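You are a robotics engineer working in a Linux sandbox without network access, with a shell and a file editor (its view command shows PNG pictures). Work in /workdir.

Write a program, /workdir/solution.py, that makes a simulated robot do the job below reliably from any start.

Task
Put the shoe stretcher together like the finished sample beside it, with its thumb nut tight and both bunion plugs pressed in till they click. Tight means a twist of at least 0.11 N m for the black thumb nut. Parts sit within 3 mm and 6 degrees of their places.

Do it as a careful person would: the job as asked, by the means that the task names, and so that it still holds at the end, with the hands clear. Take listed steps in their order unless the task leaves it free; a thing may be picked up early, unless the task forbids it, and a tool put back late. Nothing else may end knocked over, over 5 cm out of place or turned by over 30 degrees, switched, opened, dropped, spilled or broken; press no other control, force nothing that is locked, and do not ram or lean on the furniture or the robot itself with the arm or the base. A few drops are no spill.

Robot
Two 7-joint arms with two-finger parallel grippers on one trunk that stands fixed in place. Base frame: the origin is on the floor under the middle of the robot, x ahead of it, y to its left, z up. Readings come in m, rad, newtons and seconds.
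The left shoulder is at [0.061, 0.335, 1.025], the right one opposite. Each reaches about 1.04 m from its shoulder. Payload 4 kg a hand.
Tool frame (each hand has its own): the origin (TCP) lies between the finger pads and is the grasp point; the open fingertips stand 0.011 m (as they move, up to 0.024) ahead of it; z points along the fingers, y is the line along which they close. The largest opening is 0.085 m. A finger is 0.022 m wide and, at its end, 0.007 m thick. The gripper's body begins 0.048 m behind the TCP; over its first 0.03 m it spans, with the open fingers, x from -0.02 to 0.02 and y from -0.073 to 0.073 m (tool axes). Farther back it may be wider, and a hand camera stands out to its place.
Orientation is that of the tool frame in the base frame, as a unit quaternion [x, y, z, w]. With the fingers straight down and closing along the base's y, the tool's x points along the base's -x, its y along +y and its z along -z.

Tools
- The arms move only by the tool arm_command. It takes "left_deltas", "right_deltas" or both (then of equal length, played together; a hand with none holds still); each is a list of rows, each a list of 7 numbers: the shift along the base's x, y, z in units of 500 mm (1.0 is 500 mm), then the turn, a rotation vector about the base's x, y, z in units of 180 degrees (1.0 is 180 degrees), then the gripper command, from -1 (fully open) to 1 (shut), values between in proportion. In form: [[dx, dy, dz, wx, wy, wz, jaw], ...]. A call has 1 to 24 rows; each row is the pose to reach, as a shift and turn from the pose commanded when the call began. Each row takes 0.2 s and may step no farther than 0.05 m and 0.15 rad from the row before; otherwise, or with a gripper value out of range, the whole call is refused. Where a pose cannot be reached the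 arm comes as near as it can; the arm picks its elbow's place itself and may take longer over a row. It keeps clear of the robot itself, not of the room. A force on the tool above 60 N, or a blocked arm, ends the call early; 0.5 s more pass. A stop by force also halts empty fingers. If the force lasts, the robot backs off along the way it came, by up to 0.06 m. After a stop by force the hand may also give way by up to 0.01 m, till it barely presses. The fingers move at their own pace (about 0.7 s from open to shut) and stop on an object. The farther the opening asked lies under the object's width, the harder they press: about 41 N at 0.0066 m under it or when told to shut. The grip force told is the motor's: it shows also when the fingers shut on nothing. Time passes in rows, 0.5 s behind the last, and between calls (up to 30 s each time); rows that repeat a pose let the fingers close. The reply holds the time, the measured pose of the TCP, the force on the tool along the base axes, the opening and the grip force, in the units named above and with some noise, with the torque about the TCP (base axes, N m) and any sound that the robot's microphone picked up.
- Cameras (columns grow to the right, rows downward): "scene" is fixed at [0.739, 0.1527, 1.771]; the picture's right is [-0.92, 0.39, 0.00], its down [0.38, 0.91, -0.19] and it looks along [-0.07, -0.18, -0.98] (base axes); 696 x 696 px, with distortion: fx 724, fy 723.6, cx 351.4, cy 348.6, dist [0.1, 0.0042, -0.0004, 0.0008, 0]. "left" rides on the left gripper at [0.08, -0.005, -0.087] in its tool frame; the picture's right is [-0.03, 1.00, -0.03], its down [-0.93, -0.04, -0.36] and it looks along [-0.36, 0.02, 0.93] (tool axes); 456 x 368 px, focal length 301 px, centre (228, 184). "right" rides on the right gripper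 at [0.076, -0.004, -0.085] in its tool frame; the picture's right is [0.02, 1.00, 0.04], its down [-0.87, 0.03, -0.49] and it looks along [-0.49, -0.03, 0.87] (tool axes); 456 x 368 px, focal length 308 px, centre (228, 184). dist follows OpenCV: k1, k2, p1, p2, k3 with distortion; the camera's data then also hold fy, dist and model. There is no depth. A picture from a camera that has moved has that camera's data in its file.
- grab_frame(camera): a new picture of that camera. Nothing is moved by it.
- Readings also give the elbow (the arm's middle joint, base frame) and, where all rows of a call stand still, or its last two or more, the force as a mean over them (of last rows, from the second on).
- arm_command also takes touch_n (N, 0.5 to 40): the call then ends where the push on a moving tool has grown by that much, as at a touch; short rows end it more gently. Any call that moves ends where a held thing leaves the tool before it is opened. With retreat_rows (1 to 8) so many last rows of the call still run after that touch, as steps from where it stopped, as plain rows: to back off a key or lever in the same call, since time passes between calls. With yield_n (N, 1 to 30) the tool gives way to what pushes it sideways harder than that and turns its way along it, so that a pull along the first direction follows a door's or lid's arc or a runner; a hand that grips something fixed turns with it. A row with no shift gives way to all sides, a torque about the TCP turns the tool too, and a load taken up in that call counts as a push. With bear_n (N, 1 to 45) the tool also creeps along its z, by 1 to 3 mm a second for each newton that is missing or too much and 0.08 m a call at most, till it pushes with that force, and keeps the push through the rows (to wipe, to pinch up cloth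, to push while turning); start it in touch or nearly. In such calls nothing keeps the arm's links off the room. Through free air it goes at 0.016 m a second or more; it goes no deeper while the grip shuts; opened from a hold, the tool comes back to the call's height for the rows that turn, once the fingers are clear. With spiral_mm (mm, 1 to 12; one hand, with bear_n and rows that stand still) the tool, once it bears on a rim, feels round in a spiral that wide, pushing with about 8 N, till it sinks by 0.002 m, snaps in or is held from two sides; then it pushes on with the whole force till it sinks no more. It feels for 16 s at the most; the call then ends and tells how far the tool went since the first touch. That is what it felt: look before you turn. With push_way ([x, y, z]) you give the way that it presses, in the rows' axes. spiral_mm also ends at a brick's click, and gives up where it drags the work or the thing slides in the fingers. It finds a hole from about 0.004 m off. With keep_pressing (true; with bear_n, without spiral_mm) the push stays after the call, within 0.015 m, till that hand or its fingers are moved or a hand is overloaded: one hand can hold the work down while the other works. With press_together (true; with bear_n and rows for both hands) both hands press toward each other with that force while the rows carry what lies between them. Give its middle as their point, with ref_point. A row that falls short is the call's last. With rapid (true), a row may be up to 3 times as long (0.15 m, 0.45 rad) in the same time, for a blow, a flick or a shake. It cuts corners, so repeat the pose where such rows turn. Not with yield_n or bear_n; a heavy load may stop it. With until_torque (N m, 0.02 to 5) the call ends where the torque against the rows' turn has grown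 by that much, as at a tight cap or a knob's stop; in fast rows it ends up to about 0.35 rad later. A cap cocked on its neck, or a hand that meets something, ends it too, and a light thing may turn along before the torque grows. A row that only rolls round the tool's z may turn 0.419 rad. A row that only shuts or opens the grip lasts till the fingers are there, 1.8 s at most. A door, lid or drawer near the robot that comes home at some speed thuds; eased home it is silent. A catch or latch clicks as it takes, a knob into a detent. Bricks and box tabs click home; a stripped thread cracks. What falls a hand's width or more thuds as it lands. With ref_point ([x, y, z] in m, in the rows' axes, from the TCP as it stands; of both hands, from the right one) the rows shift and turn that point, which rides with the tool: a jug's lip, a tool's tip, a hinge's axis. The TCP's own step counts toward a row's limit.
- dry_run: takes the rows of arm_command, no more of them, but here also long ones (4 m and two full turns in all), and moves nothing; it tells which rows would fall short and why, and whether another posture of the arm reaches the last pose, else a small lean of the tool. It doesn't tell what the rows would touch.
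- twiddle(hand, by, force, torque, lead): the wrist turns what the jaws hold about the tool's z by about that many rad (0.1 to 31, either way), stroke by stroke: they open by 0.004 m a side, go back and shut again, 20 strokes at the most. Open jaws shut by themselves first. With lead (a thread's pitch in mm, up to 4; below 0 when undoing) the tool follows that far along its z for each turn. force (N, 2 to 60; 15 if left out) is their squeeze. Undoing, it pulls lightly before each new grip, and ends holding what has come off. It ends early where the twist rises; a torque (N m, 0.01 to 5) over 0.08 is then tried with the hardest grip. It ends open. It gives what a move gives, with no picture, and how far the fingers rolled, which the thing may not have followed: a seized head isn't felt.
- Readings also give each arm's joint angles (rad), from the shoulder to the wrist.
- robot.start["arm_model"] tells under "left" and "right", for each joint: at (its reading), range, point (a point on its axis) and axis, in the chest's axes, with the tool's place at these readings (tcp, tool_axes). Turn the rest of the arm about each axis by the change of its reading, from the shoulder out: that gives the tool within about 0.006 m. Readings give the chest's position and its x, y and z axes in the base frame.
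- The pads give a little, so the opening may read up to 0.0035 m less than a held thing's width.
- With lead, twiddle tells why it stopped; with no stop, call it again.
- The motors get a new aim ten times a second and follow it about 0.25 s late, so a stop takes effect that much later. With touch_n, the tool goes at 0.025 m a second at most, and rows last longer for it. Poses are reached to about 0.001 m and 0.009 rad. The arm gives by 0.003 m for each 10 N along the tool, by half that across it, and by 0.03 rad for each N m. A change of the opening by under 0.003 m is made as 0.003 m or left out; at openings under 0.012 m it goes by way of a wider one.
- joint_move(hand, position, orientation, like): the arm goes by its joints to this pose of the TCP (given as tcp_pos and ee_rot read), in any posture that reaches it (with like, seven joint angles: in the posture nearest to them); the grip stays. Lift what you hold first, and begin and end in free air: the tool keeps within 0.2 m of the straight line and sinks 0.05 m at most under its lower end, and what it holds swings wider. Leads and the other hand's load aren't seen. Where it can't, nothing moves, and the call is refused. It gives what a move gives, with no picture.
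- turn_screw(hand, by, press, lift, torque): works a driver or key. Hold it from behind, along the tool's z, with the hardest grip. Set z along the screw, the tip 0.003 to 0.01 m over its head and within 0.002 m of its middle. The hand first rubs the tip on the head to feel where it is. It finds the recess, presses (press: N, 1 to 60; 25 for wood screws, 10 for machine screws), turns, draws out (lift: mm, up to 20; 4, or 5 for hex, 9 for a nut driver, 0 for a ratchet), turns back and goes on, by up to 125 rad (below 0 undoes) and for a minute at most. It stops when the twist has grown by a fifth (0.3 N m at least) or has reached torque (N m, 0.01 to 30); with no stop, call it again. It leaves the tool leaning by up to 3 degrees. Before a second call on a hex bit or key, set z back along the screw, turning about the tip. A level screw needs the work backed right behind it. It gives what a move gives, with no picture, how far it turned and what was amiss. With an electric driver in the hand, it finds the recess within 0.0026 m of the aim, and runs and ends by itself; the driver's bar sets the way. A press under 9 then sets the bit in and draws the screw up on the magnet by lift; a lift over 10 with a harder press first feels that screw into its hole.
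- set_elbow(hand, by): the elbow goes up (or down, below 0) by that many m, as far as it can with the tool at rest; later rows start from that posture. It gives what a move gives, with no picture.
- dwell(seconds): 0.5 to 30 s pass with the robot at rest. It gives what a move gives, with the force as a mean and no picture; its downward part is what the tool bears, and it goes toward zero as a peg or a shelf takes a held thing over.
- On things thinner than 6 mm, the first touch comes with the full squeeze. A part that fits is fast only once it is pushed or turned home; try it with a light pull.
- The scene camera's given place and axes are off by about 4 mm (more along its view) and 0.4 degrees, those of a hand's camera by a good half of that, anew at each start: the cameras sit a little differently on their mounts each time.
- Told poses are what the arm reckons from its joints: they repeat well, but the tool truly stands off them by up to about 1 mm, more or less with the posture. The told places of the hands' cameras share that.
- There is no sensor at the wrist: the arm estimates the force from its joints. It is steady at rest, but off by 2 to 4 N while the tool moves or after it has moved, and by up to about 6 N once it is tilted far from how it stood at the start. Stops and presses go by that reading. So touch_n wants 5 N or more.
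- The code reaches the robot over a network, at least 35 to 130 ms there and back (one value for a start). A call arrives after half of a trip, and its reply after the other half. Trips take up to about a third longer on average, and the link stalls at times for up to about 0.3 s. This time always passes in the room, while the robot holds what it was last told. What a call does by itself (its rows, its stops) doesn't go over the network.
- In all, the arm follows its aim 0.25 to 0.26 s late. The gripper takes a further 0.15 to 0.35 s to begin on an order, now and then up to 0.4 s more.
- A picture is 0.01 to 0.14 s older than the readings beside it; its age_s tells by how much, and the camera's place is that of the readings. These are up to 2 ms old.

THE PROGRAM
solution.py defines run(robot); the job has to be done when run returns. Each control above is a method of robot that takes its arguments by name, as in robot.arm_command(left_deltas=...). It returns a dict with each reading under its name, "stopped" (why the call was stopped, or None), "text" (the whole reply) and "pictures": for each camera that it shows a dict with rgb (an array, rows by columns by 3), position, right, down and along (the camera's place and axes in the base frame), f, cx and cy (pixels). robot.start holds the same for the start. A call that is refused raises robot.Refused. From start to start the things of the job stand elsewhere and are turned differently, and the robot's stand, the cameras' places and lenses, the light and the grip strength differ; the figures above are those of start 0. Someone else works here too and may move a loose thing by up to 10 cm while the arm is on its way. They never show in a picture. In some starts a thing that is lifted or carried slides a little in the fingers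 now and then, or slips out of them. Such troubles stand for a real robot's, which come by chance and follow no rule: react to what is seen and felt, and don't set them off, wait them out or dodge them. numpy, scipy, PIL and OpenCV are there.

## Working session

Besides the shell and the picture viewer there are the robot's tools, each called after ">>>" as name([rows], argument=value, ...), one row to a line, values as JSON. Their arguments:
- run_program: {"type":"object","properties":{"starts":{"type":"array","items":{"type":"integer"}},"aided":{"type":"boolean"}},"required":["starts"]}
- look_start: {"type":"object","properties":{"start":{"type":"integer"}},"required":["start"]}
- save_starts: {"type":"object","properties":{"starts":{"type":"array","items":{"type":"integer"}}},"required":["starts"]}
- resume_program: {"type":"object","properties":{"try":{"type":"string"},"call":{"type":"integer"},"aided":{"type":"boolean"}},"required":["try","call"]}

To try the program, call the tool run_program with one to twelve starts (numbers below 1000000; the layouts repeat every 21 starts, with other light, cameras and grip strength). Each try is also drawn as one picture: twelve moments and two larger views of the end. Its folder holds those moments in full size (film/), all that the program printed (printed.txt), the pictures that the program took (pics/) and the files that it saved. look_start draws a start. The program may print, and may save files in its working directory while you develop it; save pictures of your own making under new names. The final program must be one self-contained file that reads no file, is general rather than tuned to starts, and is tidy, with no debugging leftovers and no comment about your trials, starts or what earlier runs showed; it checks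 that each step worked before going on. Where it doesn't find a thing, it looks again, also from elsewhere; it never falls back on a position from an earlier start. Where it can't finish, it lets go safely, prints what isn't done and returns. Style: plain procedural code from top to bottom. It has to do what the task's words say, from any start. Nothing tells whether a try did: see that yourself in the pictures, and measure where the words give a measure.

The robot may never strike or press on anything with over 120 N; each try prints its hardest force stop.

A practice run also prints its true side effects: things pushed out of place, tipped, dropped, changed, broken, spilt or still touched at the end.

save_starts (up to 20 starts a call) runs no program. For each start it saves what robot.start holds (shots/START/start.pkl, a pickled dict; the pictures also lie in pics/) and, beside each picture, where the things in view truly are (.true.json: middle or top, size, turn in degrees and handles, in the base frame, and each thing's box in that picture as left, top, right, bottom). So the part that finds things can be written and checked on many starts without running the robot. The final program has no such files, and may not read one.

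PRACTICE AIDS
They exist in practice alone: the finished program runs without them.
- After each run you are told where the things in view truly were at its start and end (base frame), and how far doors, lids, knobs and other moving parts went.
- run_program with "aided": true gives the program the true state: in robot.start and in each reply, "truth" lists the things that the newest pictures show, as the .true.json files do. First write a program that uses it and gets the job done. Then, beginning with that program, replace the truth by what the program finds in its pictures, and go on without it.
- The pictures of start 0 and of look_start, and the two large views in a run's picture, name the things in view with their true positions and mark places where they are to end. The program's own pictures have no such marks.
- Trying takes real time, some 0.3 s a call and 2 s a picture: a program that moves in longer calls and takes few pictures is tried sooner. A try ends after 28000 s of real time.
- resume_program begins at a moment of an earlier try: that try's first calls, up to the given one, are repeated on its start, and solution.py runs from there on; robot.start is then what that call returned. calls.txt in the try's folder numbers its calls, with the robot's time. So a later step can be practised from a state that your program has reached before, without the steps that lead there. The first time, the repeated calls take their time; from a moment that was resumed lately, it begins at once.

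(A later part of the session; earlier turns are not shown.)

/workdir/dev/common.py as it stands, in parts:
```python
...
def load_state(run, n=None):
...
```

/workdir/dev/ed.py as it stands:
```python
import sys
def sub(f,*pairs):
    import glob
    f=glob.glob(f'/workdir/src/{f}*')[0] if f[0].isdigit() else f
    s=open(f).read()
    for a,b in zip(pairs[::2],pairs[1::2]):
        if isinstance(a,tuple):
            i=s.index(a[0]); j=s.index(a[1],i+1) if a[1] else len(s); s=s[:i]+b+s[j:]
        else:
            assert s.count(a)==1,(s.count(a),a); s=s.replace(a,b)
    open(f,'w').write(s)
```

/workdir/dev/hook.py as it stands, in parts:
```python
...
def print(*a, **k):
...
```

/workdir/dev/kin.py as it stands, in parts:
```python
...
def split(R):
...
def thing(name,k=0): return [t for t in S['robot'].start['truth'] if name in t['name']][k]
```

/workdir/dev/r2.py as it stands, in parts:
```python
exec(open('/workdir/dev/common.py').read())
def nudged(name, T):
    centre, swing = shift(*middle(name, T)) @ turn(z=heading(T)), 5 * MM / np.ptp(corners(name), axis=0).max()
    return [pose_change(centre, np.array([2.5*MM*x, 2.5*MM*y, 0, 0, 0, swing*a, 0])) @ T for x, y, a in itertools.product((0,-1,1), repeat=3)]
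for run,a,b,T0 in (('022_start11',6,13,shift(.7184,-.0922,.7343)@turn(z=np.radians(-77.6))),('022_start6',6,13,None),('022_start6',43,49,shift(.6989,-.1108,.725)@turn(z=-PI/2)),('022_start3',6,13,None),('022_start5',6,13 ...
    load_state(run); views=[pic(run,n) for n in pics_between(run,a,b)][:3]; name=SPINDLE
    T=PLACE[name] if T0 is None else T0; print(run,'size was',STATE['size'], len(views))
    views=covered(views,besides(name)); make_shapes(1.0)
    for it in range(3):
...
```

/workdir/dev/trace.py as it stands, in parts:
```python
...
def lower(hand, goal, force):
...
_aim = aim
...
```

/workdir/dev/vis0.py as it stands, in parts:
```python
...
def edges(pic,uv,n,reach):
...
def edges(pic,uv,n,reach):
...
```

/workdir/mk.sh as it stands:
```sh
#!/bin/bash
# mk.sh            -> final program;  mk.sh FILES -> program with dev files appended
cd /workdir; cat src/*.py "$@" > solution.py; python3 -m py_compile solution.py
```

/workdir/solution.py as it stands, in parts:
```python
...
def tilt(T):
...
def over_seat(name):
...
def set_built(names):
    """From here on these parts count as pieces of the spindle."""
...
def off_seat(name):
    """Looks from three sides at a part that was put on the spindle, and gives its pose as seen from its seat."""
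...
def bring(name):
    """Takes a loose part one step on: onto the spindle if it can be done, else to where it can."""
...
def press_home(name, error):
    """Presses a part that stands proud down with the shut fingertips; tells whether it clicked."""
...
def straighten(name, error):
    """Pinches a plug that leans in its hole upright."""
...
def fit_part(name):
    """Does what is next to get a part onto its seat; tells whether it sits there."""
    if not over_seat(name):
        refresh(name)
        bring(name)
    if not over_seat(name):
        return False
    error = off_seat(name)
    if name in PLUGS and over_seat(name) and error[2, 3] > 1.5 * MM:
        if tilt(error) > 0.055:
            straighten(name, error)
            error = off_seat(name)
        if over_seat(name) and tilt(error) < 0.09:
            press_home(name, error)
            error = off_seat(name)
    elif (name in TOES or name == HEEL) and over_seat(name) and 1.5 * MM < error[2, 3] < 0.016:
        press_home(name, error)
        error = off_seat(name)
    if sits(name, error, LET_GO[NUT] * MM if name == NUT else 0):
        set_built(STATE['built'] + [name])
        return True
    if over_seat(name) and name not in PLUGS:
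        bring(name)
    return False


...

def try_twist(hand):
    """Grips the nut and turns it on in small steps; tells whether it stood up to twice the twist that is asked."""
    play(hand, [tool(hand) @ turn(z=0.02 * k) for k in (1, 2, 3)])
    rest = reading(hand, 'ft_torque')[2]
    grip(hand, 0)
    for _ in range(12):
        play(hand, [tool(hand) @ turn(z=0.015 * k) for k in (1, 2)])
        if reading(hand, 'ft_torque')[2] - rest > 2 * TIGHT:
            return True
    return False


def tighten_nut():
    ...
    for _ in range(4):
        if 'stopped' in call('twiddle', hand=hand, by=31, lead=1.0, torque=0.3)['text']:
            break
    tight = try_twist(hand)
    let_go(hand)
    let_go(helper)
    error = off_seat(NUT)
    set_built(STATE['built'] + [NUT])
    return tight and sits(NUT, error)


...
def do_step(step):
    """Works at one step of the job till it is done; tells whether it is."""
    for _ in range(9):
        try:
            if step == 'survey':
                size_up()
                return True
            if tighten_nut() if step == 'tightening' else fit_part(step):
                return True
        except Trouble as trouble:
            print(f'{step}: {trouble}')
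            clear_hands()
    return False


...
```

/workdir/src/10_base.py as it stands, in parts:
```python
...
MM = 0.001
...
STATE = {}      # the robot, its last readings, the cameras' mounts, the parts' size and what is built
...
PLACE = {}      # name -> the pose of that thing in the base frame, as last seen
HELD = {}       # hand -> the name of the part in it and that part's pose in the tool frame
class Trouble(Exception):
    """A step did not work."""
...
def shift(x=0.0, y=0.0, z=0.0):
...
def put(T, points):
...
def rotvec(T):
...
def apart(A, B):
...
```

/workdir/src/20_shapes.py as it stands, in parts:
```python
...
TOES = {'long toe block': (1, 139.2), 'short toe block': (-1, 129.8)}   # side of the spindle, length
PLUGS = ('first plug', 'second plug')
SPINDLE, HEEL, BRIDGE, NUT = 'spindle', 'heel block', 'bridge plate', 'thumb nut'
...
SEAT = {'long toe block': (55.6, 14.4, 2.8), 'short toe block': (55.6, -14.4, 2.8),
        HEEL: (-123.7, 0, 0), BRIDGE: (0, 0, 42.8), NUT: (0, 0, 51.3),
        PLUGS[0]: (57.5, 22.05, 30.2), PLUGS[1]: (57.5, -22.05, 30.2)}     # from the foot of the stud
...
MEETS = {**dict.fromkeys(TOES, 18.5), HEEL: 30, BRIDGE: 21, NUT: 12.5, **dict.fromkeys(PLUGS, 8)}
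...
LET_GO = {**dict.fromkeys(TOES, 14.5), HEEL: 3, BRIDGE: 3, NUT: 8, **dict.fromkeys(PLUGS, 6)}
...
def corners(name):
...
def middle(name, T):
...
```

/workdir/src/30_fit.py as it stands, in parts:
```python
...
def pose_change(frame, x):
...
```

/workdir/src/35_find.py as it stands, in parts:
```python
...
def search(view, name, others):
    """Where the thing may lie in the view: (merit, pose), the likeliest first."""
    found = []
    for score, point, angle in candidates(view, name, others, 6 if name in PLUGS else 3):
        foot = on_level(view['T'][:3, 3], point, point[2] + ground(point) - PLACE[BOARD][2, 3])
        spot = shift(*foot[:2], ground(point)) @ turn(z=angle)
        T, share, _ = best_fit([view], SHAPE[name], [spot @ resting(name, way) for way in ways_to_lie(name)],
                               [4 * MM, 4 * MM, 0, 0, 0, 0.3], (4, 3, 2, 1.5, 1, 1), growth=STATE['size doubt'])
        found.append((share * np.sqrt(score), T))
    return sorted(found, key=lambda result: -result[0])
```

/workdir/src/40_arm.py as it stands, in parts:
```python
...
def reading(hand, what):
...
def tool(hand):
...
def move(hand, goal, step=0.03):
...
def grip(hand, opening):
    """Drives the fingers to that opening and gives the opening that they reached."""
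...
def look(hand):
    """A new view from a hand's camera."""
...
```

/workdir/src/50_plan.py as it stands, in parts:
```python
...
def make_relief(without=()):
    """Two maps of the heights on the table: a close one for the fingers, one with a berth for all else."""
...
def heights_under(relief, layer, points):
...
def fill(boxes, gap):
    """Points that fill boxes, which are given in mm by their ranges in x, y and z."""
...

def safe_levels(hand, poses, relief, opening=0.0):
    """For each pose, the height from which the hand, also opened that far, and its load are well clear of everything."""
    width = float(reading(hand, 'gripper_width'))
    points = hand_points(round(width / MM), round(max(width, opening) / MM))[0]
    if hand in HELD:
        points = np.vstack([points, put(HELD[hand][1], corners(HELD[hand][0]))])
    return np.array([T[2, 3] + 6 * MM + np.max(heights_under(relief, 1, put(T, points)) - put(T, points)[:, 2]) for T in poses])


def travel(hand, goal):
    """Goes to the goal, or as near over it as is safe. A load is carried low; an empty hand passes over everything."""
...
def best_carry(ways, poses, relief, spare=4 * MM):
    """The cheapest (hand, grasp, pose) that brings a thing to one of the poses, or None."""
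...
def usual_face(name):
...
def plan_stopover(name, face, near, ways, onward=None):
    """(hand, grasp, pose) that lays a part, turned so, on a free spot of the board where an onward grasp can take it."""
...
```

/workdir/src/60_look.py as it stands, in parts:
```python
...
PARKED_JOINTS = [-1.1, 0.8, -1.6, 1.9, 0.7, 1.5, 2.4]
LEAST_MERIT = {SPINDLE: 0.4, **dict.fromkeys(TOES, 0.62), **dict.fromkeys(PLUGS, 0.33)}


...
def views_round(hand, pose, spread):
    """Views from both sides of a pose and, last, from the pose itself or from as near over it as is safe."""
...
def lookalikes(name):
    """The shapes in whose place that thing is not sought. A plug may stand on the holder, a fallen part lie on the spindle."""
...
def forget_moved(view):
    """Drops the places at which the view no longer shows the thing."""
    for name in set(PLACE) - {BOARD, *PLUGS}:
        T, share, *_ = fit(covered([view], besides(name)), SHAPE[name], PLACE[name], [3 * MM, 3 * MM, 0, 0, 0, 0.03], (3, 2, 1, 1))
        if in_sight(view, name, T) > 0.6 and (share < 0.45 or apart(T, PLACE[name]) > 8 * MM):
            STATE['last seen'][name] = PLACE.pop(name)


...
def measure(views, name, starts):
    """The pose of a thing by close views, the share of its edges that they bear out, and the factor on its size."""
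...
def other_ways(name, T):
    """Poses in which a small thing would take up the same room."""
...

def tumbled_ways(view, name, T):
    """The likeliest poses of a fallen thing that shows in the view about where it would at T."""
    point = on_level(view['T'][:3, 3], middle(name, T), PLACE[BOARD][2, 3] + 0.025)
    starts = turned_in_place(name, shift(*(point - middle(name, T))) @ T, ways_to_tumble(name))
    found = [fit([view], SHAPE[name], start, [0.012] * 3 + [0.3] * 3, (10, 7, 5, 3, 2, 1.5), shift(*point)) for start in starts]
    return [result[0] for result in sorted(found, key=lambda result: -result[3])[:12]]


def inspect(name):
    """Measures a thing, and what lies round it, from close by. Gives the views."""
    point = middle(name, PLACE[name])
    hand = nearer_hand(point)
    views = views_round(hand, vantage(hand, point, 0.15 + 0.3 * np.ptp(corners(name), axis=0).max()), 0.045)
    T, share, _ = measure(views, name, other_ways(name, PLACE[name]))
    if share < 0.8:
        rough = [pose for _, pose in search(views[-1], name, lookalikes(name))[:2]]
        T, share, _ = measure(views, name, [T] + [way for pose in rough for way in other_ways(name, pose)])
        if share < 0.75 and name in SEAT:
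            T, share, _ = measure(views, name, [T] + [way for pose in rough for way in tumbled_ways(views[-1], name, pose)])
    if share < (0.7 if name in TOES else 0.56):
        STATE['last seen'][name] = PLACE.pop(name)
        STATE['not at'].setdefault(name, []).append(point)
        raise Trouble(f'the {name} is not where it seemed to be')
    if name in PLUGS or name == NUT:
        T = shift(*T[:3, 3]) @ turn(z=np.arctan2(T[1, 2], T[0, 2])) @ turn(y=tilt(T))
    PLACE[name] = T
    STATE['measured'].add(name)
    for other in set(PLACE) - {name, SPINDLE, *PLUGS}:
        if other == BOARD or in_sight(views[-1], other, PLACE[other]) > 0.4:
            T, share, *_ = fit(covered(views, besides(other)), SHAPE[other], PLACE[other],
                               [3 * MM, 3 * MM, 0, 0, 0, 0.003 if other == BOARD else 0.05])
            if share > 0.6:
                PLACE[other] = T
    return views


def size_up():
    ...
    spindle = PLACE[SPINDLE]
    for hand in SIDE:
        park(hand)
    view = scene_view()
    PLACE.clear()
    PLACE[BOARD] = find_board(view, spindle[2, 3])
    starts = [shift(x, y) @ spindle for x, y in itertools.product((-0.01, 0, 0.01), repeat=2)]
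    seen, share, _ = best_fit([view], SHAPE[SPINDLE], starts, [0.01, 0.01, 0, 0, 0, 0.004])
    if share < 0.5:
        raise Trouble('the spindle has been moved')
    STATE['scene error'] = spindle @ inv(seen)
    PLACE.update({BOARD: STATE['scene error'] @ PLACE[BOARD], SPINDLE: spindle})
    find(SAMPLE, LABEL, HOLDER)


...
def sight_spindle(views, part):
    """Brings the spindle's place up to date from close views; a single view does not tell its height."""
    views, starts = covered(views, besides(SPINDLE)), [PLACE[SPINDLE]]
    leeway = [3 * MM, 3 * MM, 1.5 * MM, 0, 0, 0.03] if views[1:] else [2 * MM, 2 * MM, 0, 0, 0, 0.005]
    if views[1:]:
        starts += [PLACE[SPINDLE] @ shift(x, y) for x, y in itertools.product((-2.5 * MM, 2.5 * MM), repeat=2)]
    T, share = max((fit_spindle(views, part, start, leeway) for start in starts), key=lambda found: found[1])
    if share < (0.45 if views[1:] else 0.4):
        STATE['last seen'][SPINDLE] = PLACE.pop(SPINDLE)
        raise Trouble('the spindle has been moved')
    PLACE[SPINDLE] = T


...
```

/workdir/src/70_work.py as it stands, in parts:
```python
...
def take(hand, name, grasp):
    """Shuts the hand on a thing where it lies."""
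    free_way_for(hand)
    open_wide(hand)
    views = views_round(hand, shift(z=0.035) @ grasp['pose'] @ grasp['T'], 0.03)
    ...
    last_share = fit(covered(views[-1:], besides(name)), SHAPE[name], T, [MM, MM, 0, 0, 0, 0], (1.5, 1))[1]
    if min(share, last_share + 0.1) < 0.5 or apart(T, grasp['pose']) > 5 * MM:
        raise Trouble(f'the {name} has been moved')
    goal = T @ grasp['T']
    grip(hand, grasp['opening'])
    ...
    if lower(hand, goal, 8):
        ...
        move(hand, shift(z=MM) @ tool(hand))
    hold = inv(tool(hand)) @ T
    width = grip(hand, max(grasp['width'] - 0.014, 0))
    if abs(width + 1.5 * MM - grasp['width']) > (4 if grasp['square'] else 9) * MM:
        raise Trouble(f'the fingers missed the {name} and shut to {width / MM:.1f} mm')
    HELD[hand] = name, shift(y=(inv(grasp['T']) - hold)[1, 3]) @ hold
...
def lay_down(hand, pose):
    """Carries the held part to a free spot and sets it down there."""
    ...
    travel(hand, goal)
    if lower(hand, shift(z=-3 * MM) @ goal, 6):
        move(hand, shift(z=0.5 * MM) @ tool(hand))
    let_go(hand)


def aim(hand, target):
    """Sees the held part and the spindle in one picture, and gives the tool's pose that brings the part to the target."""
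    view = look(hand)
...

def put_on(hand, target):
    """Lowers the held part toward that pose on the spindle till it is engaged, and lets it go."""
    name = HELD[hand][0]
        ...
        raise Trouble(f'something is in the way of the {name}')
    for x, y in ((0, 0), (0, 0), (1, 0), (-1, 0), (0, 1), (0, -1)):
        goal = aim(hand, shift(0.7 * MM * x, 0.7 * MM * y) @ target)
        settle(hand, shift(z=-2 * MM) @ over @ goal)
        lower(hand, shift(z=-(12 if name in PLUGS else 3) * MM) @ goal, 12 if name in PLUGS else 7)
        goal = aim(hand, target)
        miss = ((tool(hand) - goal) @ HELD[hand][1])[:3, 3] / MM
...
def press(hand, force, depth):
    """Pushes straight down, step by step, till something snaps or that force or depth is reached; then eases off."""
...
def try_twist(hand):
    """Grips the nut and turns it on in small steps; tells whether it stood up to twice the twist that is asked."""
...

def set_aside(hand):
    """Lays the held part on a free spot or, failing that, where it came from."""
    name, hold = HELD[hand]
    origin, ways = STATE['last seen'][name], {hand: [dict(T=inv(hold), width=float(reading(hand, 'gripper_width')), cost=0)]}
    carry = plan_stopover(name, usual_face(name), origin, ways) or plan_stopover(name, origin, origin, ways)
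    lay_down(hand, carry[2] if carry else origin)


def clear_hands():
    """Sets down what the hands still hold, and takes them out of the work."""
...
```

```bash
cd /workdir && cat > /tmp/e.py <<'E'
exec(open('dev/ed.py').read())
sub('35', "6 if name in PLUGS else 3", "20 if name in PLUGS else 4")
sub('50', '''def safe_levels(hand, poses, relief, opening=0.0):''', '''def bulk(name):
    """Points all over a thing."""
    v = corners(name)
    points, hull = fill([zip(v.min(0) / MM, v.max(0) / MM)], 10), ConvexHull(v).equations
    return np.vstack([v, points[np.max(points @ hull[:, :3].T + hull[:, 3], 1) < MM]])


def safe_levels(hand, poses, relief, opening=0.0):''',
"put(HELD[hand][1], corners(HELD[hand][0]))", "put(HELD[hand][1], bulk(HELD[hand][0]))")
sub('60', '''LEAST_MERIT = {SPINDLE: 0.4, **dict.fromkeys(TOES, 0.62), **dict.fromkeys(PLUGS, 0.33)}
''', '''# How well a thing has to show from afar and from close by. Bright steel and the black nut show few of their edges.
LEAST_MERIT = {SPINDLE: 0.35, NUT: 0.45, HEEL: 0.5, BRIDGE: 0.5, **dict.fromkeys(TOES, 0.62), **dict.fromkeys(PLUGS, 0.33)}
LEAST_SHARE = {SPINDLE: 0.42, NUT: 0.44, HEEL: 0.56, BRIDGE: 0.56, **dict.fromkeys(TOES, 0.68), **dict.fromkeys(PLUGS, 0.56)}
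''',
('''    T, share, _ = measure(views, name, other_ways(name, PLACE[name]))''', '''        STATE['last seen'][name] = PLACE.pop(name)
        STATE['not at']'''),
'''    T, share, _ = measure(views, name, other_ways(name, PLACE[name]))
    if share < 0.8:
        rough = [pose for _, pose in search(views[-1], name, lookalikes(name))[:2]]
        T, share, _ = measure(views, name, [T] + [way for pose in rough for way in other_ways(name, pose)])
        if share < min(LEAST_SHARE[name] + 0.15, 0.75) and name in SEAT:
            T, share, _ = measure(views, name, [T] + [way for pose in rough for way in tumbled_ways(views[-1], name, pose)])
    T, share, _ = measure(views, name, other_ways(name, T) + nudged(name, T))
    if share < LEAST_SHARE[name] or not -6 * MM < air_under(name, T, make_relief([name])) < 8 * MM + 0.01 * (name in STATE['tumbled']):
''',
'''def tumbled_ways(view, name, T):''', '''def nudged(name, T):
    """Poses a little off T, from which a fit may find a better match."""
    step = np.r_[[2.5 * MM] * 3, 0, 0, 5 * MM / np.ptp(corners(name), axis=0).max(), 0]
    return [pose_change(shift(*middle(name, T)), sign * step * np.eye(7)[axis]) @ T for axis in (0, 1, 2, 5) for sign in (1, -1)]


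def tumbled_ways(view, name, T):''',
"    if share < 0.5:\n        raise Trouble('the spindle has been moved')", "    if share < LEAST_SHARE[SPINDLE]:\n        raise Trouble('the spindle has been moved')",
"    if share < (0.45 if views[1:] else 0.4):", "    if share < LEAST_SHARE[SPINDLE] - 0.05:",
"    if share < 0.5:\n        STATE['last seen'][name] = PLACE.pop(name)\n        STATE['tumbled']", "    if share < LEAST_SHARE[name] - 0.1:\n        STATE['last seen'][name] = PLACE.pop(name)\n        STATE['tumbled']",
)
E
python /tmp/e.py; grep -n "hover" src/*.py
```

```text
src/50_plan.py:177:    hover = put(T, SHAPE[name][0]['v'])[:, 2].min() - heights_under(relief, 0, middle(name, T))
src/50_plan.py:178:    relief += hover if abs(hover) < 4 * MM else 0
```

```bash
cd /workdir && cat > /tmp/e.py <<'E'
exec(open('dev/ed.py').read())
sub('60', '''    if share < LEAST_SHARE[name] or not -6 * MM < air_under(name, T, make_relief([name])) < 8 * MM + 0.01 * (name in STATE['tumbled']):
''', '''    points = put(T, bulk(name))
    afloat = np.min(points[:, 2] - heights_under(make_relief([name]), 0, points)) > 0.014
    if share < LEAST_SHARE[name] or afloat and share < 0.75:
''')
sub('70', "min(share, last_share + 0.1) < 0.5 or", "min(share, last_share + 0.1) < LEAST_SHARE[name] - 0.08 or",
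'''    hold = inv(tool(hand)) @ T
    width = grip(hand''', '''    hold = inv(tool(hand)) @ T
    if grasp['square']:
        grip(hand, grasp['width'] + 2 * MM)
    width = grip(hand''',
'''    STATE['last seen'][name] = PLACE.pop(name)


def check_hold''', '''    STATE['last seen'][name] = PLACE.pop(name)
    STATE['taken at'] = tool(hand)


def as_held(hand):
    """The grasp that the hand has of its load, as the only way to carry it."""
    return {hand: [dict(T=inv(HELD[hand][1]), width=float(reading(hand, 'gripper_width')), cost=0)]}


def check_hold''',
'''    if lower(hand, shift(z=-3 * MM) @ goal, 6):
        move(hand, shift(z=0.5 * MM) @ tool(hand))
''', '''    if lower(hand, shift(z=-3 * MM) @ goal, 6):
        if apart(tool(hand), goal) > 0.012:
            raise Trouble(f'something is in the way under the {HELD[hand][0]}')
        move(hand, shift(z=0.5 * MM) @ tool(hand))
''',
('def aim(hand, target):', "    for x, y in ((0, 0), (0, 0)"), '''def aim(hand, grasp, target, views=()):
    """Sees the held part and the spindle in the same pictures, and gives the tool's pose that brings the part to the target."""
    name, views = HELD[hand][0], views or [look(hand)]
    check_hold(hand, views[-1])
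    sight_spindle(views, name)
    turned = norm(rotvec(grasp['T'] @ HELD[hand][1])) > 0.08
    if turned and not best_carry(as_held(hand), [shift(z=(LET_GO[name] + 1) * MM) @ PLACE[SPINDLE] @ target], make_relief()):
        raise Trouble(f'the {name} has turned in the fingers')
    return PLACE[SPINDLE] @ target @ inv(HELD[hand][1])


def put_on(hand, grasp, target):
    """Lowers the held part toward that pose on the spindle till it is engaged, and lets it go."""
    name = HELD[hand][0]
    over = shift(z=(MEETS[name] + 4) * MM)
    past_the_stud = shift(y=2.5 * MM * TOES[name][0] if name in TOES else 0) @ over @ target
    check_hold(hand, look(hand))
    goal = aim(hand, grasp, past_the_stud, views_round(hand, PLACE[SPINDLE] @ past_the_stud @ grasp['T'], 0.025))
    travel(hand, goal)
    if lower(hand, goal, 10):
        raise Trouble(f'something is in the way of the {name}')
''',
"goal = aim(hand, shift(0.7", "goal = aim(hand, grasp, shift(0.7",
"goal = aim(hand, target)", "goal = aim(hand, grasp, target)",
"put_on(hand, target)\n    else", "put_on(hand, grasp, target)\n    else",
('def set_aside(hand):', 'def clear_hands'), '''def set_aside(hand):
    """Lays the held part on a free spot, if it can on its usual face."""
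    name, hold = HELD[hand]
    origin = STATE['taken at'] @ hold
    carry = plan_stopover(name, usual_face(name), origin, as_held(hand)) or plan_stopover(name, origin, origin, as_held(hand))
    lay_down(hand, carry[2] if carry else origin)


''')
sub('dev/trace.py', "def aim(hand, target):\n    g = _aim(hand, target);", "def aim(hand, *a):\n    g = _aim(hand, *a);")
E
python /tmp/e.py; sed -n '/^def aim/,/^def slide/p' src/70_work.py
```

```text
def aim(hand, grasp, target, views=()):
    """Sees the held part and the spindle in the same pictures, and gives the tool's pose that brings the part to the target."""
    name, views = HELD[hand][0], views or [look(hand)]
    check_hold(hand, views[-1])
    sight_spindle(views, name)
    turned = norm(rotvec(grasp['T'] @ HELD[hand][1])) > 0.08
    if turned and not best_carry(as_held(hand), [shift(z=(LET_GO[name] + 1) * MM) @ PLACE[SPINDLE] @ target], make_relief()):
        raise Trouble(f'the {name} has turned in the fingers')
    return PLACE[SPINDLE] @ target @ inv(HELD[hand][1])


def put_on(hand, grasp, target):
    """Lowers the held part toward that pose on the spindle till it is engaged, and lets it go."""
    name = HELD[hand][0]
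    over = shift(z=(MEETS[name] + 4) * MM)
    past_the_stud = shift(y=2.5 * MM * TOES[name][0] if name in TOES else 0) @ over @ target
    check_hold(hand, look(hand))
    goal = aim(hand, grasp, past_the_stud, views_round(hand, PLACE[SPINDLE] @ past_the_stud @ grasp['T'], 0.025))
    travel(hand, goal)
    if lower(hand, goal, 10):
        raise Trouble(f'something is in the way of the {name}')
    for x, y in ((0, 0), (0, 0), (1, 0), (-1, 0), (0, 1), (0, -1)):
        goal = aim(hand, grasp, shift(0.7 * MM * x, 0.7 * MM * y) @ target)
        settle(hand, shift(z=-2 * MM) @ over @ goal)
        lower(hand, shift(z=-(12 if name in PLUGS else 3) * MM) @ goal, 12 if name in PLUGS else 7)
        goal = aim(hand, grasp, target)
        miss = ((tool(hand) - goal) @ HELD[hand][1])[:3, 3] / MM
        if miss[2] < ENGAGED[name] and norm(miss[:2]) < (1 if name in PLUGS and miss[2] > 6.5 else 2.5):
            let_go(hand)
            return
        move(hand, shift(z=max(MEETS[name] + 4 - miss[2], 3) * MM) @ tool(hand), 0.005)
    raise Trouble(f'the {name} does not go on')


def slide_spindle(name):
```

```bash
cd /workdir && cat > dev/s.sh <<'E'
#!/bin/bash
# short story of a run
for d in "$@"; do echo "== $d"; python3 - "$d" <<'P'
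import sys,re,glob
d=sorted(glob.glob(f'/workdir/runs/*start{sys.argv[1]}' if sys.argv[1].isdigit() else f'/workdir/runs/{sys.argv[1]}'))[-1]
out='';touched=False
def c(s): return re.sub(r'(?<![\d.])-?0\.(?=[\s\]])','0',re.sub(r'\s+',' ',s)).replace('[ ','[').replace(' ]',']').replace('0.','.').replace(' toe block','').replace(' block','').replace(' plate','')
for l in open(d+'/dev.txt'):
    s=l.strip()
    if re.match(r'(fit_part|tighten_nut|check_work)\(',s): out+='\n'+c(re.sub(r' t=.*','',s)).replace('fit_part','')
    elif s.startswith('take(') : out+=' take:'+s[5]
    elif re.match(r'(lay_down|slide_spindle|press_home|straighten|put_on)\(',s): out+=' '+s.split('(')[0]
    elif s.startswith('lower'): touched=s.startswith(('lower 7','lower 12'))
    elif s.startswith('miss') and touched: out+=' m'+re.sub(r'\s+',' ',s[5:]).replace('[ ','['); touched=False
    elif s.startswith('off_seat ->'): out+=' OFF'+re.sub(r'\s+',' ',s[11:].split('moved')[0]).replace('[ ','[').replace('share ','s')
    elif s.startswith(('press(','try_twist(')): out+=' '+s.split('(')[0]+'='+s.split()[-1]
    elif s.startswith('#') and re.search('thud|crack|hardest|stopped in',s): out+=' !'+s.split()[0]+str(re.findall(r'heard: \w+|hardest.*? N|stopped in[^;]*',s))
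    elif not l.startswith(' ') and not re.match(r'\w+(\(| ->)',s): out+=' <<'+s[:90]+'>>'
print(out)
P
done
E
chmod +x dev/s.sh; dev/s.sh 0 8 | cut -c1-330
```

```text
== 0

(long) #15 slide_spindle take:r
(long) #37 take:r lay_down
(long) #76 take:r put_on m[-0.3 -0.2 0.8] OFF [-0. 0.2 1. ] r[0.3 -0.3 -0.1] s0.94 
(short) #133 take:r put_on m[0.3 -1.1 10.1] OFF [0.1 -0.9 0.2] r[-0.4 -0.2 -0.3] s0.97 
(heel) #188 take:l put_on m[-0.9 0.5 -0.1] OFF [-0.7 0.5 -0.4] r[0.3 0.2 -0. ] s0.86 
(bridge) #236 take:l put_on m[-0.6 -0.4 -0.1] OFF [0. 0.4 -0.2] r[-0. -0.5 -0.3] s0.88 
(thumb nut) #292 take:r put_on m[1.2 -1.4 3. ] OFF [0.3 0.1 5.3] r[-0.6 -2.5 0.3] s0.78 
tighten_nut() #347 OFF [-0. 0.1 4.8] r[-0.4 0.3 0.7] s0.77  try_twist=True OFF [0.1 -0. 0.2] r[-1.1 -2.5 0.3] s0.77 
(first plug) #401 take:r put_on m[0.3 1.1 9.1] m[-0.7 0.3 13.1] m[3.7 0.7 12.5] m[1. 1.3 13.1] m[0.5 1.6 13.5] m[1.4 1.4 13.5] <<first plug: the first plug does not go on>> lay_down !#491['heard: thud', 'hardest press of base, trunk or arm so far: 81 N'] !#496['hardest press of base, trunk or arm so far: 81 N']
(first plug) #496 <<first plug: the first plug is not where it seemed to be>>
(first plug) #505 take:r lay_down
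(first plug) #532 take:r put_on m[0.5 0.2 7.2] OFF [-0.2 -0. 6.8] r[0.1 0.1 -0.1] s0.97  press_home !#604['heard: snap', 'hardest press of base, trunk or arm so far: 81 N'] press=True OFF [0. -0.2 0.3] r[0. -1.8 -0.1] s0.97 
(second plug) #615 take:r lay_down
(second plug) #645 take:r !#668['hardest press of base, trunk or arm so far: 81 N', 'stopped in row 3 (right hand): the held thing left the tool'] <<second plug: the fingers missed the second plug and shut to 0.0 mm>>
(second plug) #672 take:r put_on m[0.3 0.3 6.7] OFF [-0.7 -0.1 6.3] r[0.9 -1.5 0. ] s0.97  press_home !#746['heard: snap', 'hardest press of base, trunk or arm so far: 81 N'] press=True OFF [-0.1 -0.1 0.6] r[1. -1.2 0.3] s0.97  <<The shoe stretcher is put together.>> <<END calls 759 clock 1441.7 real 1611>>
== 8

(long) #15 take:r lay_down
(long) #41 take:l put_on m[1.1 0.7 21. ] m[1.1 0. 20.9] m[2. 0.1 21.1] m[0.4 -0.2 21.9] m[0.8 0.7 22.1] m[1.8 0.6 21. ] <<long toe block: the long toe block does not go on>> lay_down
(long) #140 take:l put_on m[-0.1 0. 3.3] OFF [0.1 -0.9 0.5] r[-0.4 -0.2 -0.2] s0.88 
(short) #194 take:r put_on m[0.1 -0.4 6.7] OFF [0.1 0.4 0. ] r[1.1 -0.4 -0.5] s0.80 
(heel) #242 take:l put_on m[-0.3 -0.2 -0.3] OFF [0.1 -0.1 0. ] r[-0.4 -0.2 0.1] s0.75 
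(bridge) #292 take:l put_on m[0.5 -0. -0.8] OFF [0.7 0.4 -0.3] r[0.3 -0.9 1. ] s0.86 
(thumb nut) #343 <<thumb nut: the thumb nut is not where it seemed to be>>
(thumb nut) #355 <<thumb nut: the thumb nut is nowhere to be seen>>
(thumb nut) #384 <<thumb nut: the thumb nut is not where it seemed to be>>
(thumb nut) #394 <<thumb nut: the thumb nut is not where it seemed to be>>
(thumb nut) #404 <<thumb nut: the thumb nut is not where it seemed to be>>
(thumb nut) #416 <<thumb nut: the thumb nut is not where it seemed to be>>
(thumb nut) #448 <<thumb nut: the thumb nut is nowhere to be seen>>
(thumb nut) #477 slide_spindle take:l
(thumb nut) #503 take:r put_on m[1. -0.1 6.2] OFF [0.3 0.1 6.7] r[2.2 -3.1 2. ] s0.63 
tighten_nut() #568 OFF [0.1 -0.1 6. ] r[0.7 -1.6 1. ] s0.55  try_twist=True OFF [0.1 -0.1 -1. ] r[-0.4 0.8 -0.8] s0.76 
(first plug) #624 take:l lay_down
(first plug) #655 take:r put_on m[-1. -0.3 4.2] OFF [-0. -0. 3.5] r[-1. -1.2 -0.1] s0.97  press_home press=True OFF [0.1 -0.1 -0.2] r[-0.3 -0.9 -0.3] s0.96 
(second plug) #744 take:r put_on m[-1.2 -0.4 4.2] OFF [-0.6 0.1 4. ] r[1. -0.4 -0.3] s0.97  press_home press=True OFF [-0.8 0.1 -0.1] r[0.7 1.8 -0.2] s0.96  <<The shoe stretcher is put together.>> <<END calls 829 clock 1583.0 real 1745>>
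```

```bash
cd /workdir && cat > /tmp/e.py <<'E'
exec(open('dev/ed.py').read())
sub('70', ('    error = off_seat(name)\n    if name in PLUGS and over_seat', 'def try_twist'), '''    error, room = off_seat(name), (1.5 if name in PLUGS else LET_GO[NUT] + 1.5 if name == NUT else 2.3) * MM
    if name in PLUGS and over_seat(name) and error[2, 3] > room:
        if tilt(error) > 0.055:
            straighten(name, error)
            error = off_seat(name)
        if over_seat(name) and tilt(error) < 0.09:
            clicked = press_home(name, error)
            error, room = off_seat(name), room + MM * clicked
    elif (name in TOES or name == HEEL) and over_seat(name) and room < error[2, 3] < 0.016:
        press_home(name, error)
        error = off_seat(name)
    if sits(name, error, room):
        set_built(STATE['built'] + [name])
        return True
    if over_seat(name) and name not in PLUGS:
        bring(name)
    return False


def sits(name, error, room):
    angle = 0 if name == NUT else tilt(error) if name in PLUGS else norm(rotvec(error))
    return norm(error[:2, 3]) < 2.5 * MM and error[2, 3] < room and angle < 0.1


''', "sits(NUT, error)", "sits(NUT, error, 2.3 * MM)", "for _ in range(9):", "for _ in range(12):")
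E
python /tmp/e.py; ./mk.sh dev/hook.py dev/trace.py; python -m pyflakes solution.py 2>&1 | head -5; cat > dev/r5.py <<'E'
exec(open('/workdir/dev/common.py').read())
load_state('022_start5')
for n in [*SEAT,SPINDLE]:
    t=time.time(); print(n,len(bulk(n)),len(corners(n)),round(time.time()-t,3))
print(len(nudged(NUT,np.eye(4))))
E
python dev/r5.py
```

```text
python3.13: No module named pyflakes
long toe block 523 324 0.003
short toe block 516 324 0.002
heel block 250 58 0.001
bridge plate 96 56 0.0
thumb nut 100 64 0.0
first plug 168 156 0.001
second plug 168 156 0.001
spindle 1226 468 0.013
8
```

>>> run_program(starts=[11,6,26,24,16,36], aided=true)

```text
start 11: the program ran to its end; ended at 1305 s after 715 calls; force stops 0; side effects: none; picture: runs/023_start11/film.png
truly, at the start (base frame, m): stretcher spindle middle [0.713, -0.03, 0.769], turned -78.0 degrees; long toe block middle [0.742, -0.344, 0.757], turned -155.0 degrees; short toe block middle [0.608, -0.314, 0.757], turned 105.0 degrees; brass bridge plate middle [0.604, 0.127, 0.74], turned -161.0 degrees; heel block middle [0.719, 0.192, 0.762], turned 166.0 degrees; black thumb nut middle [0.541, -0.008, 0.743], turned 149.0 degrees; white bunion plug middle [0.617, -0.065, 0.744], turned 135.0 degrees; white bunion plug middle [0.533, -0.216, 0.744], turned -28.0 degrees
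truly, at the end (base frame, m): stretcher spindle middle [0.675, -0.189, 0.769], turned -91.0 degrees; long toe block middle [0.699, -0.306, 0.761], turned -91.0 degrees; short toe block middle [0.648, -0.3, 0.761], turned -91.0 degrees; brass bridge plate middle [0.674, -0.254, 0.786], turned 89.0 degrees; heel block middle [0.677, -0.124, 0.762], turned -90.0 degrees; black thumb nut middle [0.937, -0.252, 0.737], turned -82.0 degrees; white bunion plug middle [0.61, -0.068, 0.744], turned -159.0 degrees; white bunion plug middle [0.539, -0.213, 0.744], turned 27.0 degrees
truly, parts that move: white left trainer tongue turns from 0 (shut) to 150 (open) degrees: 132.3 at the start, 132.3 to 132.3 on the way, 132.3 at the end
long toe block: the long toe block has slipped out of the right hand
heel block: the heel block has slipped out of the left hand
thumb nut: the thumb nut is not on the spindle
thumb nut: the thumb nut is not where it seemed to be
thumb nut: the thumb nut is not where it seemed to be
Not done: thumb nut, tightening, first plug, second plug
END calls 713 clock 1305.2 real 1375

start 6: the program ran to its end; ended at 979 s after 554 calls; force stops 0; side effects: none; picture: runs/023_start6/film.png
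truly, at the start (base frame, m): stretcher spindle middle [0.75, -0.1, 0.754], turned -73.0 degrees; long toe block middle [0.788, -0.344, 0.742], turned 75.0 degrees; short toe block middle [0.696, -0.31, 0.742], turned -96.0 degrees; brass bridge plate middle [0.625, 0.088, 0.727], turned -170.0 degrees; heel block middle [0.548, 0.046, 0.736], turned 164.0 degrees; black thumb nut middle [0.621, 0.025, 0.729], turned -2.0 degrees; white bunion plug middle [0.588, -0.058, 0.73], turned 44.0 degrees; white bunion plug middle [0.604, -0.113, 0.73], turned 19.0 degrees; stretcher work board middle [0.74, -0.052, 0.722], turned -90.0 degrees; finished sample stretcher middle [0.858, 0.134, 0.755], turned -90.0 degrees
truly, at the end (base frame, m): stretcher spindle middle [0.677, -0.283, 0.754], turned -82.0 degrees; long toe block middle [0.716, -0.388, 0.746], turned -82.0 degrees; short toe block middle [0.668, -0.39, 0.746], turned -82.0 degrees; brass bridge plate middle [0.686, -0.343, 0.769], turned 98.0 degrees; heel block middle [0.67, -0.225, 0.747], turned -82.0 degrees; black thumb nut middle [0.69, -0.344, 0.786], turned 8.0 degrees; white bunion plug middle [0.594, -0.061, 0.73], turned -26.0 degrees; white bunion plug middle [0.605, -0.117, 0.73], turned -66.0 degrees
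truly, parts that move: white left trainer tongue turns from 0 (shut) to 150 (open) degrees: 143.5 at the start, 143.5 to 143.5 on the way, 143.5 at the end
long toe block: the long toe block has been moved
thumb nut: the thumb nut is not on the spindle
thumb nut: the thumb nut is not where it seemed to be
thumb nut: the thumb nut is not where it seemed to be
thumb nut: the thumb nut is not where it seemed to be
thumb nut: the thumb nut is not where it seemed to be
thumb nut: the thumb nut is not where it seemed to be
thumb nut: the thumb nut is not where it seemed to be
thumb nut: the thumb nut is not where it seemed to be
thumb nut: the thumb nut is not where it seemed to be
Not done: thumb nut, tightening, first plug, second plug
END calls 554 clock 979.1 real 1049

start 26: the program ran to its end; ended at 1153 s after 585 calls; force stops 0; side effects: none; picture: runs/023_start26/film.png
truly, at the start (base frame, m): stretcher spindle middle [0.723, -0.017, 0.753], turned -95.0 degrees; long toe block middle [0.767, -0.287, 0.741], turned 76.0 degrees; short toe block middle [0.657, -0.277, 0.741], turned -75.0 degrees; brass bridge plate middle [0.606, 0.139, 0.726], turned -7.0 degrees; heel block middle [0.69, 0.201, 0.746], turned 144.0 degrees; black thumb nut middle [0.54, -0.023, 0.723], turned -165.0 degrees; white bunion plug middle [0.601, -0.04, 0.734], turned 51.0 degrees; white bunion plug middle [0.565, -0.179, 0.729], turned 171.0 degrees; stretcher work board middle [0.716, 0.014, 0.72], turned -91.0 degrees
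truly, at the end (base frame, m): stretcher spindle middle [0.723, -0.015, 0.753], turned -95.0 degrees; long toe block middle [0.737, -0.128, 0.745], turned -95.0 degrees; short toe block middle [0.689, -0.12, 0.745], turned -95.0 degrees; brass bridge plate middle [0.717, -0.076, 0.769], turned -95.0 degrees; heel block middle [0.728, 0.045, 0.746], turned -95.0 degrees; black thumb nut middle [0.718, -0.076, 0.78], turned 106.0 degrees; white bunion plug middle [0.691, -0.131, 0.755], turned 32.0 degrees; white bunion plug middle [0.734, -0.135, 0.756], turned -172.0 degrees
truly, parts that move: white left trainer tongue turns from 0 (shut) to 150 (open) degrees: 142.9 at the start, 142.9 to 142.9 on the way, 142.9 at the end
long toe block: the long toe block has been moved
first plug: the first plug has turned in the fingers
The shoe stretcher is put together.
END calls 585 clock 1153.0 real 1366

start 24: the program ran to its end; ended at 1370 s after 667 calls; force stops 0; side effects: none; picture: runs/023_start24/film.png
truly, at the start (base frame, m): stretcher spindle middle [0.738, 0.176, 0.763], turned -87.0 degrees; long toe block middle [0.701, -0.09, 0.751], turned 116.0 degrees; short toe block middle [0.848, -0.096, 0.751], turned -19.0 degrees; brass bridge plate middle [0.635, 0.291, 0.734], turned -170.0 degrees; heel block middle [0.58, 0.166, 0.755], turned 82.0 degrees; black thumb nut middle [0.596, 0.321, 0.737], turned -65.0 degrees; white bunion plug middle [0.671, 0.153, 0.738], turned 115.0 degrees; white bunion plug middle [0.601, 0.093, 0.738], turned -119.0 degrees; finished sample stretcher middle [0.849, 0.403, 0.764], turned -84.0 degrees; green brush pot middle [0.842, 0.684, 0.759], turned 96.0 degrees; red brush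 pot middle [0.768, 0.774, 0.759], turned 101.0 degrees; stretcher work board middle [0.747, 0.194, 0.729], turned -84.0 degrees; dish soap bottle middle [0.953, 0.69, 0.842], turned -122.0 degrees
truly, at the end (base frame, m): stretcher spindle middle [0.676, -0.005, 0.763], turned -97.0 degrees; long toe block middle [0.687, -0.122, 0.754], turned -97.0 degrees; short toe block middle [0.639, -0.112, 0.754], turned -97.0 degrees; brass bridge plate middle [0.669, -0.069, 0.779], turned -97.0 degrees; heel block middle [0.683, 0.058, 0.755], turned -97.0 degrees; black thumb nut middle [0.669, -0.068, 0.791], turned 18.0 degrees; white bunion plug middle [0.639, -0.124, 0.765], turned 78.0 degrees; white bunion plug middle [0.684, -0.129, 0.765], turned -147.0 degrees
truly, parts that move: white left trainer tongue turns from 0 (shut) to 150 (open) degrees: 100.2 at the start, 100.2 to 100.2 on the way, 100.2 at the end
The shoe stretcher is put together.
END calls 667 clock 1370.0 real 1572

start 16: the program ran to its end; ended at 1255 s after 657 calls; force stops 0; side effects: none; picture: runs/023_start16/film.png
truly, at the start (base frame, m): stretcher spindle middle [0.689, 0.086, 0.762], turned -75.0 degrees; long toe block middle [0.651, -0.169, 0.751], turned -13.0 degrees; short toe block middle [0.772, -0.161, 0.751], turned 71.0 degrees; brass bridge plate middle [0.558, 0.209, 0.735], turned -155.0 degrees; heel block middle [0.619, 0.294, 0.755], turned 11.0 degrees; black thumb nut middle [0.515, 0.165, 0.738], turned -144.0 degrees; white bunion plug middle [0.499, 0.064, 0.727], turned 30.0 degrees; white bunion plug middle [0.611, -0.033, 0.739], turned -145.0 degrees; stretcher work board middle [0.673, 0.113, 0.73], turned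 -84.0 degrees; finished sample stretcher middle [0.771, 0.311, 0.763], turned -84.0 degrees
truly, at the end (base frame, m): stretcher spindle middle [0.67, -0.059, 0.762], turned -87.0 degrees; long toe block middle [0.7, -0.167, 0.754], turned -87.0 degrees; short toe block middle [0.653, -0.166, 0.754], turned -87.0 degrees; brass bridge plate middle [0.673, -0.119, 0.778], turned 93.0 degrees; heel block middle [0.666, 0.0, 0.755], turned -87.0 degrees; black thumb nut middle [0.674, -0.12, 0.789], turned -87.0 degrees; white bunion plug middle [0.656, -0.177, 0.765], turned -112.0 degrees; white bunion plug middle [0.698, -0.174, 0.765], turned -174.0 degrees
truly, parts that move: white left trainer tongue turns from 0 (shut) to 150 (open) degrees: 143.5 at the start, 143.5 to 143.5 on the way, 143.5 at the end
first plug: the first plug has turned in the fingers
The shoe stretcher is put together.
END calls 657 clock 1255.4 real 1461

start 36: the program ran to its end; ended at 976 s after 483 calls; force stops 0; side effects: none; picture: runs/023_start36/film.png
truly, at the start (base frame, m): stretcher spindle middle [0.672, 0.044, 0.772], turned -96.0 degrees; long toe block middle [0.684, -0.265, 0.761], turned 148.0 degrees; short toe block middle [0.569, -0.243, 0.761], turned 45.0 degrees; brass bridge plate middle [0.586, 0.136, 0.745], turned -36.0 degrees; heel block middle [0.672, 0.295, 0.765], turned 164.0 degrees; black thumb nut middle [0.516, 0.027, 0.748], turned 94.0 degrees; white bunion plug middle [0.522, -0.132, 0.749], turned 72.0 degrees; white bunion plug middle [0.635, -0.162, 0.749], turned -73.0 degrees; stretcher work board middle [0.67, 0.014, 0.74], turned -94.0 degrees; finished sample stretcher middle [0.801, 0.195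, 0.774], turned -94.0 degrees
truly, at the end (base frame, m): stretcher spindle middle [0.61, -0.158, 0.772], turned -97.0 degrees; long toe block middle [0.69, -0.27, 0.761], turned 148.0 degrees; short toe block middle [0.536, -0.264, 0.761], turned 65.0 degrees; brass bridge plate middle [0.586, 0.136, 0.745], turned -36.0 degrees; heel block middle [0.672, 0.295, 0.765], turned 164.0 degrees; black thumb nut middle [0.516, 0.027, 0.748], turned 94.0 degrees; white bunion plug middle [0.52, -0.125, 0.749], turned 107.0 degrees; white bunion plug middle [0.671, -0.193, 0.749], turned 145.0 degrees
truly, parts that move: white left trainer tongue turns from 0 (shut) to 150 (open) degrees: 130.6 at the start, 130.6 to 130.6 on the way, 130.6 at the end
Not done: long toe block, short toe block, heel block, bridge plate, thumb nut, tightening, first plug, second
END calls 483 clock 975.5 real 988
```

```bash
cd /workdir && dev/s.sh 11 6 36 26 16 24 | cut -c1-270
```

```text
== 11

(long) #15 slide_spindle take:r
(long) #35 take:r put_on <<long toe block: the long toe block has slipped out of the right hand>>
(long) #69 take:r put_on m[-0.2 -0.3 1.7] OFF [-0.5 -0.3 1.2] r[-0.1 -0.4 -0.3] s0.92 
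(short) #120 take:r put_on m[-0.3 -0.9 9. ] OFF [0.4 -0.2 -0.2] r[0. -0.5 -0.2] s0.93 
(heel) #173 take:l put_on <<heel block: the heel block has slipped out of the left hand>>
(heel) #198 take:l put_on m[0.1 -0.3 -0.7] OFF [0.1 0.4 -0.5] r[-0.2 -0.5 -0.5] s0.90 
(bridge) #250 take:r put_on m[-0.2 0.1 0.7] OFF [0.9 -0.1 -0.4] r[-1.9 -0.7 1.7] s0.82 
(thumb nut) #304 take:r put_on m[-0.2 0.6 8.8] OFF RAISED s0.22  <<thumb nut: the thumb nut is not on the spindle>>
(thumb nut) #356 <<thumb nut: the thumb nut is not where it seemed to be>>
(thumb nut) #366 <<thumb nut: the thumb nut is not where it seemed to be>>
(thumb nut) #382 slide_spindle take:r
(thumb nut) #419 slide_spindle take:r
(thumb nut) #456 slide_spindle take:r
(thumb nut) #493 slide_spindle take:r
(thumb nut) #530 slide_spindle take:r
(thumb nut) #567 slide_spindle take:r
(thumb nut) #603 slide_spindle take:r
(thumb nut) #640 slide_spindle take:r
(thumb nut) #677 slide_spindle take:r <<Not done: thumb nut, tightening, first plug, second plug>> <<END calls 713 clock 1305.2 real 1375>>
== 6

(long) #15 slide_spindle take:l
(long) #41 take:r <<long toe block: the long toe block has been moved>>
(long) #64 take:r lay_down
(long) #89 take:r put_on m[-0.2 0.1 1.5] OFF [0.1 -0.6 1.3] r[0. -0.4 -0.1] s0.82 
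(short) #143 take:r put_on m[0.3 -0.9 11.4] OFF [-0.1 0.2 -0.5] r[0.6 -0.5 -0.7] s0.93 
(heel) #195 take:r put_on m[-0.3 0.1 -1.2] OFF [-0.6 -0.2 -0.6] r[0.3 0. -1.5] s0.76 
(bridge) #250 take:r put_on m[-0.4 0.1 0.4] OFF [0.8 0.3 -1.2] r[0.8 0.3 -1.2] s0.81 
(thumb nut) #305 take:r put_on m[0.4 0.3 7.6] OFF RAISED s0.31  <<thumb nut: the thumb nut is not on the spindle>>
(thumb nut) #360 <<thumb nut: the thumb nut is not where it seemed to be>>
(thumb nut) #370 <<thumb nut: the thumb nut is not where it seemed to be>>
(thumb nut) #380 slide_spindle take:r
(thumb nut) #410 <<thumb nut: the thumb nut is not where it seemed to be>>
(thumb nut) #429 <<thumb nut: the thumb nut is not where it seemed to be>>
(thumb nut) #439 slide_spindle take:r
(thumb nut) #468 <<thumb nut: the thumb nut is not where it seemed to be>>
(thumb nut) #486 slide_spindle take:r
(thumb nut) #513 <<thumb nut: the thumb nut is not where it seemed to be>>
(thumb nut) #532 <<thumb nut: the thumb nut is not where it seemed to be>>
(thumb nut) #542 <<thumb nut: the thumb nut is not where it seemed to be>> <<Not done: thumb nut, tightening, first plug, second plug>> <<END calls 554 clock 979.1 real 1049>>
== 36

(long) #38 slide_spindle take:r
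(long) #67 slide_spindle take:r
(long) #105 slide_spindle take:r
(long) #143 slide_spindle take:r
(long) #181 slide_spindle take:r
(long) #217 slide_spindle take:r
(long) #255 slide_spindle take:r
(long) #293 slide_spindle take:r
(long) #331 slide_spindle take:r
(long) #369 slide_spindle take:r
(long) #407 slide_spindle take:r
(long) #445 slide_spindle take:r <<Not done: long toe block, short toe block, heel block, bridge plate, thumb nut, tightening>> <<END calls 483 clock 975.5 real 988>>
== 26

(long) #15 take:r <<long toe block: the long toe block has been moved>>
(long) #30 take:r lay_down
(long) #56 take:r put_on m[-0.8 -0.2 0.5] OFF [-0.2 -0.6 -0.4] r[-0.3 -0.1 0.3] s0.92 
(short) #109 take:r put_on m[-0.1 0.1 8.1] OFF [0.2 -0.4 0.2] r[0.1 -0.2 -0.1] s0.93 
(heel) #161 take:l put_on m[0.2 -0.2 -0.8] OFF [-0.2 0. -0.4] r[-0. 0.1 0.2] s0.88 
(bridge) #214 take:r put_on m[-0.4 -0.3 -2.3] OFF [-0.6 -0.1 0.3] r[-1.5 -0.2 1.6] s0.74 
(thumb nut) #273 take:r put_on m[0.5 -0.2 4.3] OFF [0. 0. 4.7] r[-0.8 0.2 -0.9] s0.66 
tighten_nut() #326 OFF [0.2 -0. 4.8] r[-0.8 -1. 0.2] s0.65  try_twist=True OFF [0.5 0.1 -0.9] r[-1.7 -1.2 0.7] s0.72 
(first plug) #379 take:r put_on <<first plug: the first plug has turned in the fingers>> lay_down
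(first plug) #418 take:r put_on m[-0.2 0.4 7. ] OFF [0.3 0.1 6.6] r[-0.4 1.2 -0. ] s0.95  press_home press=True OFF [0.4 -0. -0. ] r[0.5 0.2 0.1] s0.94 
(second plug) #500 take:r put_on m[-0. 0.5 3.5] OFF [-0.5 0. 4.1] r[0.5 2.7 -0.4] s0.93  press_home press=True OFF [0.2 0.1 -0.2] r[0.7 -0.1 0.2] s0.93  <<The shoe stretcher is put together.>> <<END calls 585 clock 1153.0 real 1366>>
== 16

(long) #17 take:l put_on m[-0. -0.1 0.9] OFF [0.2 -0.4 0.2] r[-0.1 -0.2 -0.3] s0.93 
(short) #72 take:r lay_down
(short) #101 take:l put_on m[0.5 -0.5 9.3] OFF [0.3 0.3 0. ] r[0.5 -0.1 -0.1] s0.90 
(heel) #158 take:l put_on m[-0.5 -0.8 -1.1] OFF [-0.4 0.2 -0.6] r[0.3 0.1 -0.2] s0.81 
(bridge) #212 take:l put_on m[-0.7 0.4 -0.3] OFF [-0.4 -0.3 -0.2] r[-0.8 0.7 -0.4] s0.91 
(thumb nut) #264 slide_spindle take:l
(thumb nut) #294 take:r put_on m[0.5 -0.3 7.9] OFF [0.6 -0.2 5.5] r[0.8 -2.6 -1.4] s0.66 
tighten_nut() #357 OFF [0.2 -0.5 4.7] r[-0.7 -0.6 -0.6] s0.60  try_twist=True OFF [0.2 -0.5 -0.6] r[-1.5 -0.6 -0.5] s0.71 
(first plug) #410 take:r put_on <<first plug: the first plug has turned in the fingers>> lay_down
(first plug) #452 take:r put_on m[0.3 -0.3 4.5] OFF [0.6 0. 4.3] r[-0.1 0.1 -0.6] s0.95  press_home press=True OFF [0.1 -0.2 0.2] r[-0.7 2.4 -0. ] s0.95 
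(second plug) #539 take:l lay_down
(second plug) #570 take:r put_on m[0.2 -0. 6.2] OFF [0.1 0.2 5.9] r[-0.6 0.1 0. ] s0.93  press_home press=True OFF [0.2 0.1 -0.4] r[-0.9 0.9 0.4] s0.90  <<The shoe stretcher is put together.>> <<END calls 657 clock 1255.4 real 1461>>
== 24

(long) #39 take:r lay_down
(long) #64 take:l put_on m[-0.4 -0.7 0.8] OFF [0.2 -0.5 0.6] r[0.2 -0.3 -0.9] s0.98 
(short) #118 take:r lay_down
(short) #147 take:l put_on m[0.2 -0.7 7.7] OFF [-0.1 -1. 0.7] r[-0.3 -0.3 -0.8] s0.93 
(heel) #206 take:l put_on m[0.8 -0.3 -1.3] OFF [-0.4 0.5 -0.5] r[0.1 0. -0.4] s0.95 
(bridge) #260 take:l put_on m[-0.4 -0. 0.3] OFF [0.1 -0.2 1. ] r[-1. 0.7 -1.3] s0.87 
(thumb nut) #310 slide_spindle take:l
(thumb nut) #339 take:l put_on m[0.2 -0.6 9.2] OFF [-0.2 -1. 7. ] r[-4.1 0.1 -0.3] s0.72 
tighten_nut() #398 OFF [0.1 -0.5 6.2] r[-0.8 -0.9 -3.3] s0.66  try_twist=True OFF [0.5 0. 0.4] r[0.7 -3.3 -1. ] s0.70 
(first plug) #452 take:r put_on m[-0.4 -0.2 6.1] OFF [-0.1 0.1 5.8] r[0.4 0. 0.7] s0.94  press_home press=True OFF [0.3 -0.1 -0.4] r[1. 0.3 -0.1] s0.93 
(second plug) #541 take:l lay_down
(second plug) #574 take:l put_on m[-0.1 -0.6 6.1] OFF [-0.2 0. 6.2] r[-1.4 -0.1 0.7] s0.95  press_home press=True OFF [0.1 0.1 -0.5] r[0.1 0.1 -0.5] s0.93  <<The shoe stretcher is put together.>> <<END calls 667 clock 1370.0 real 1572>>
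```

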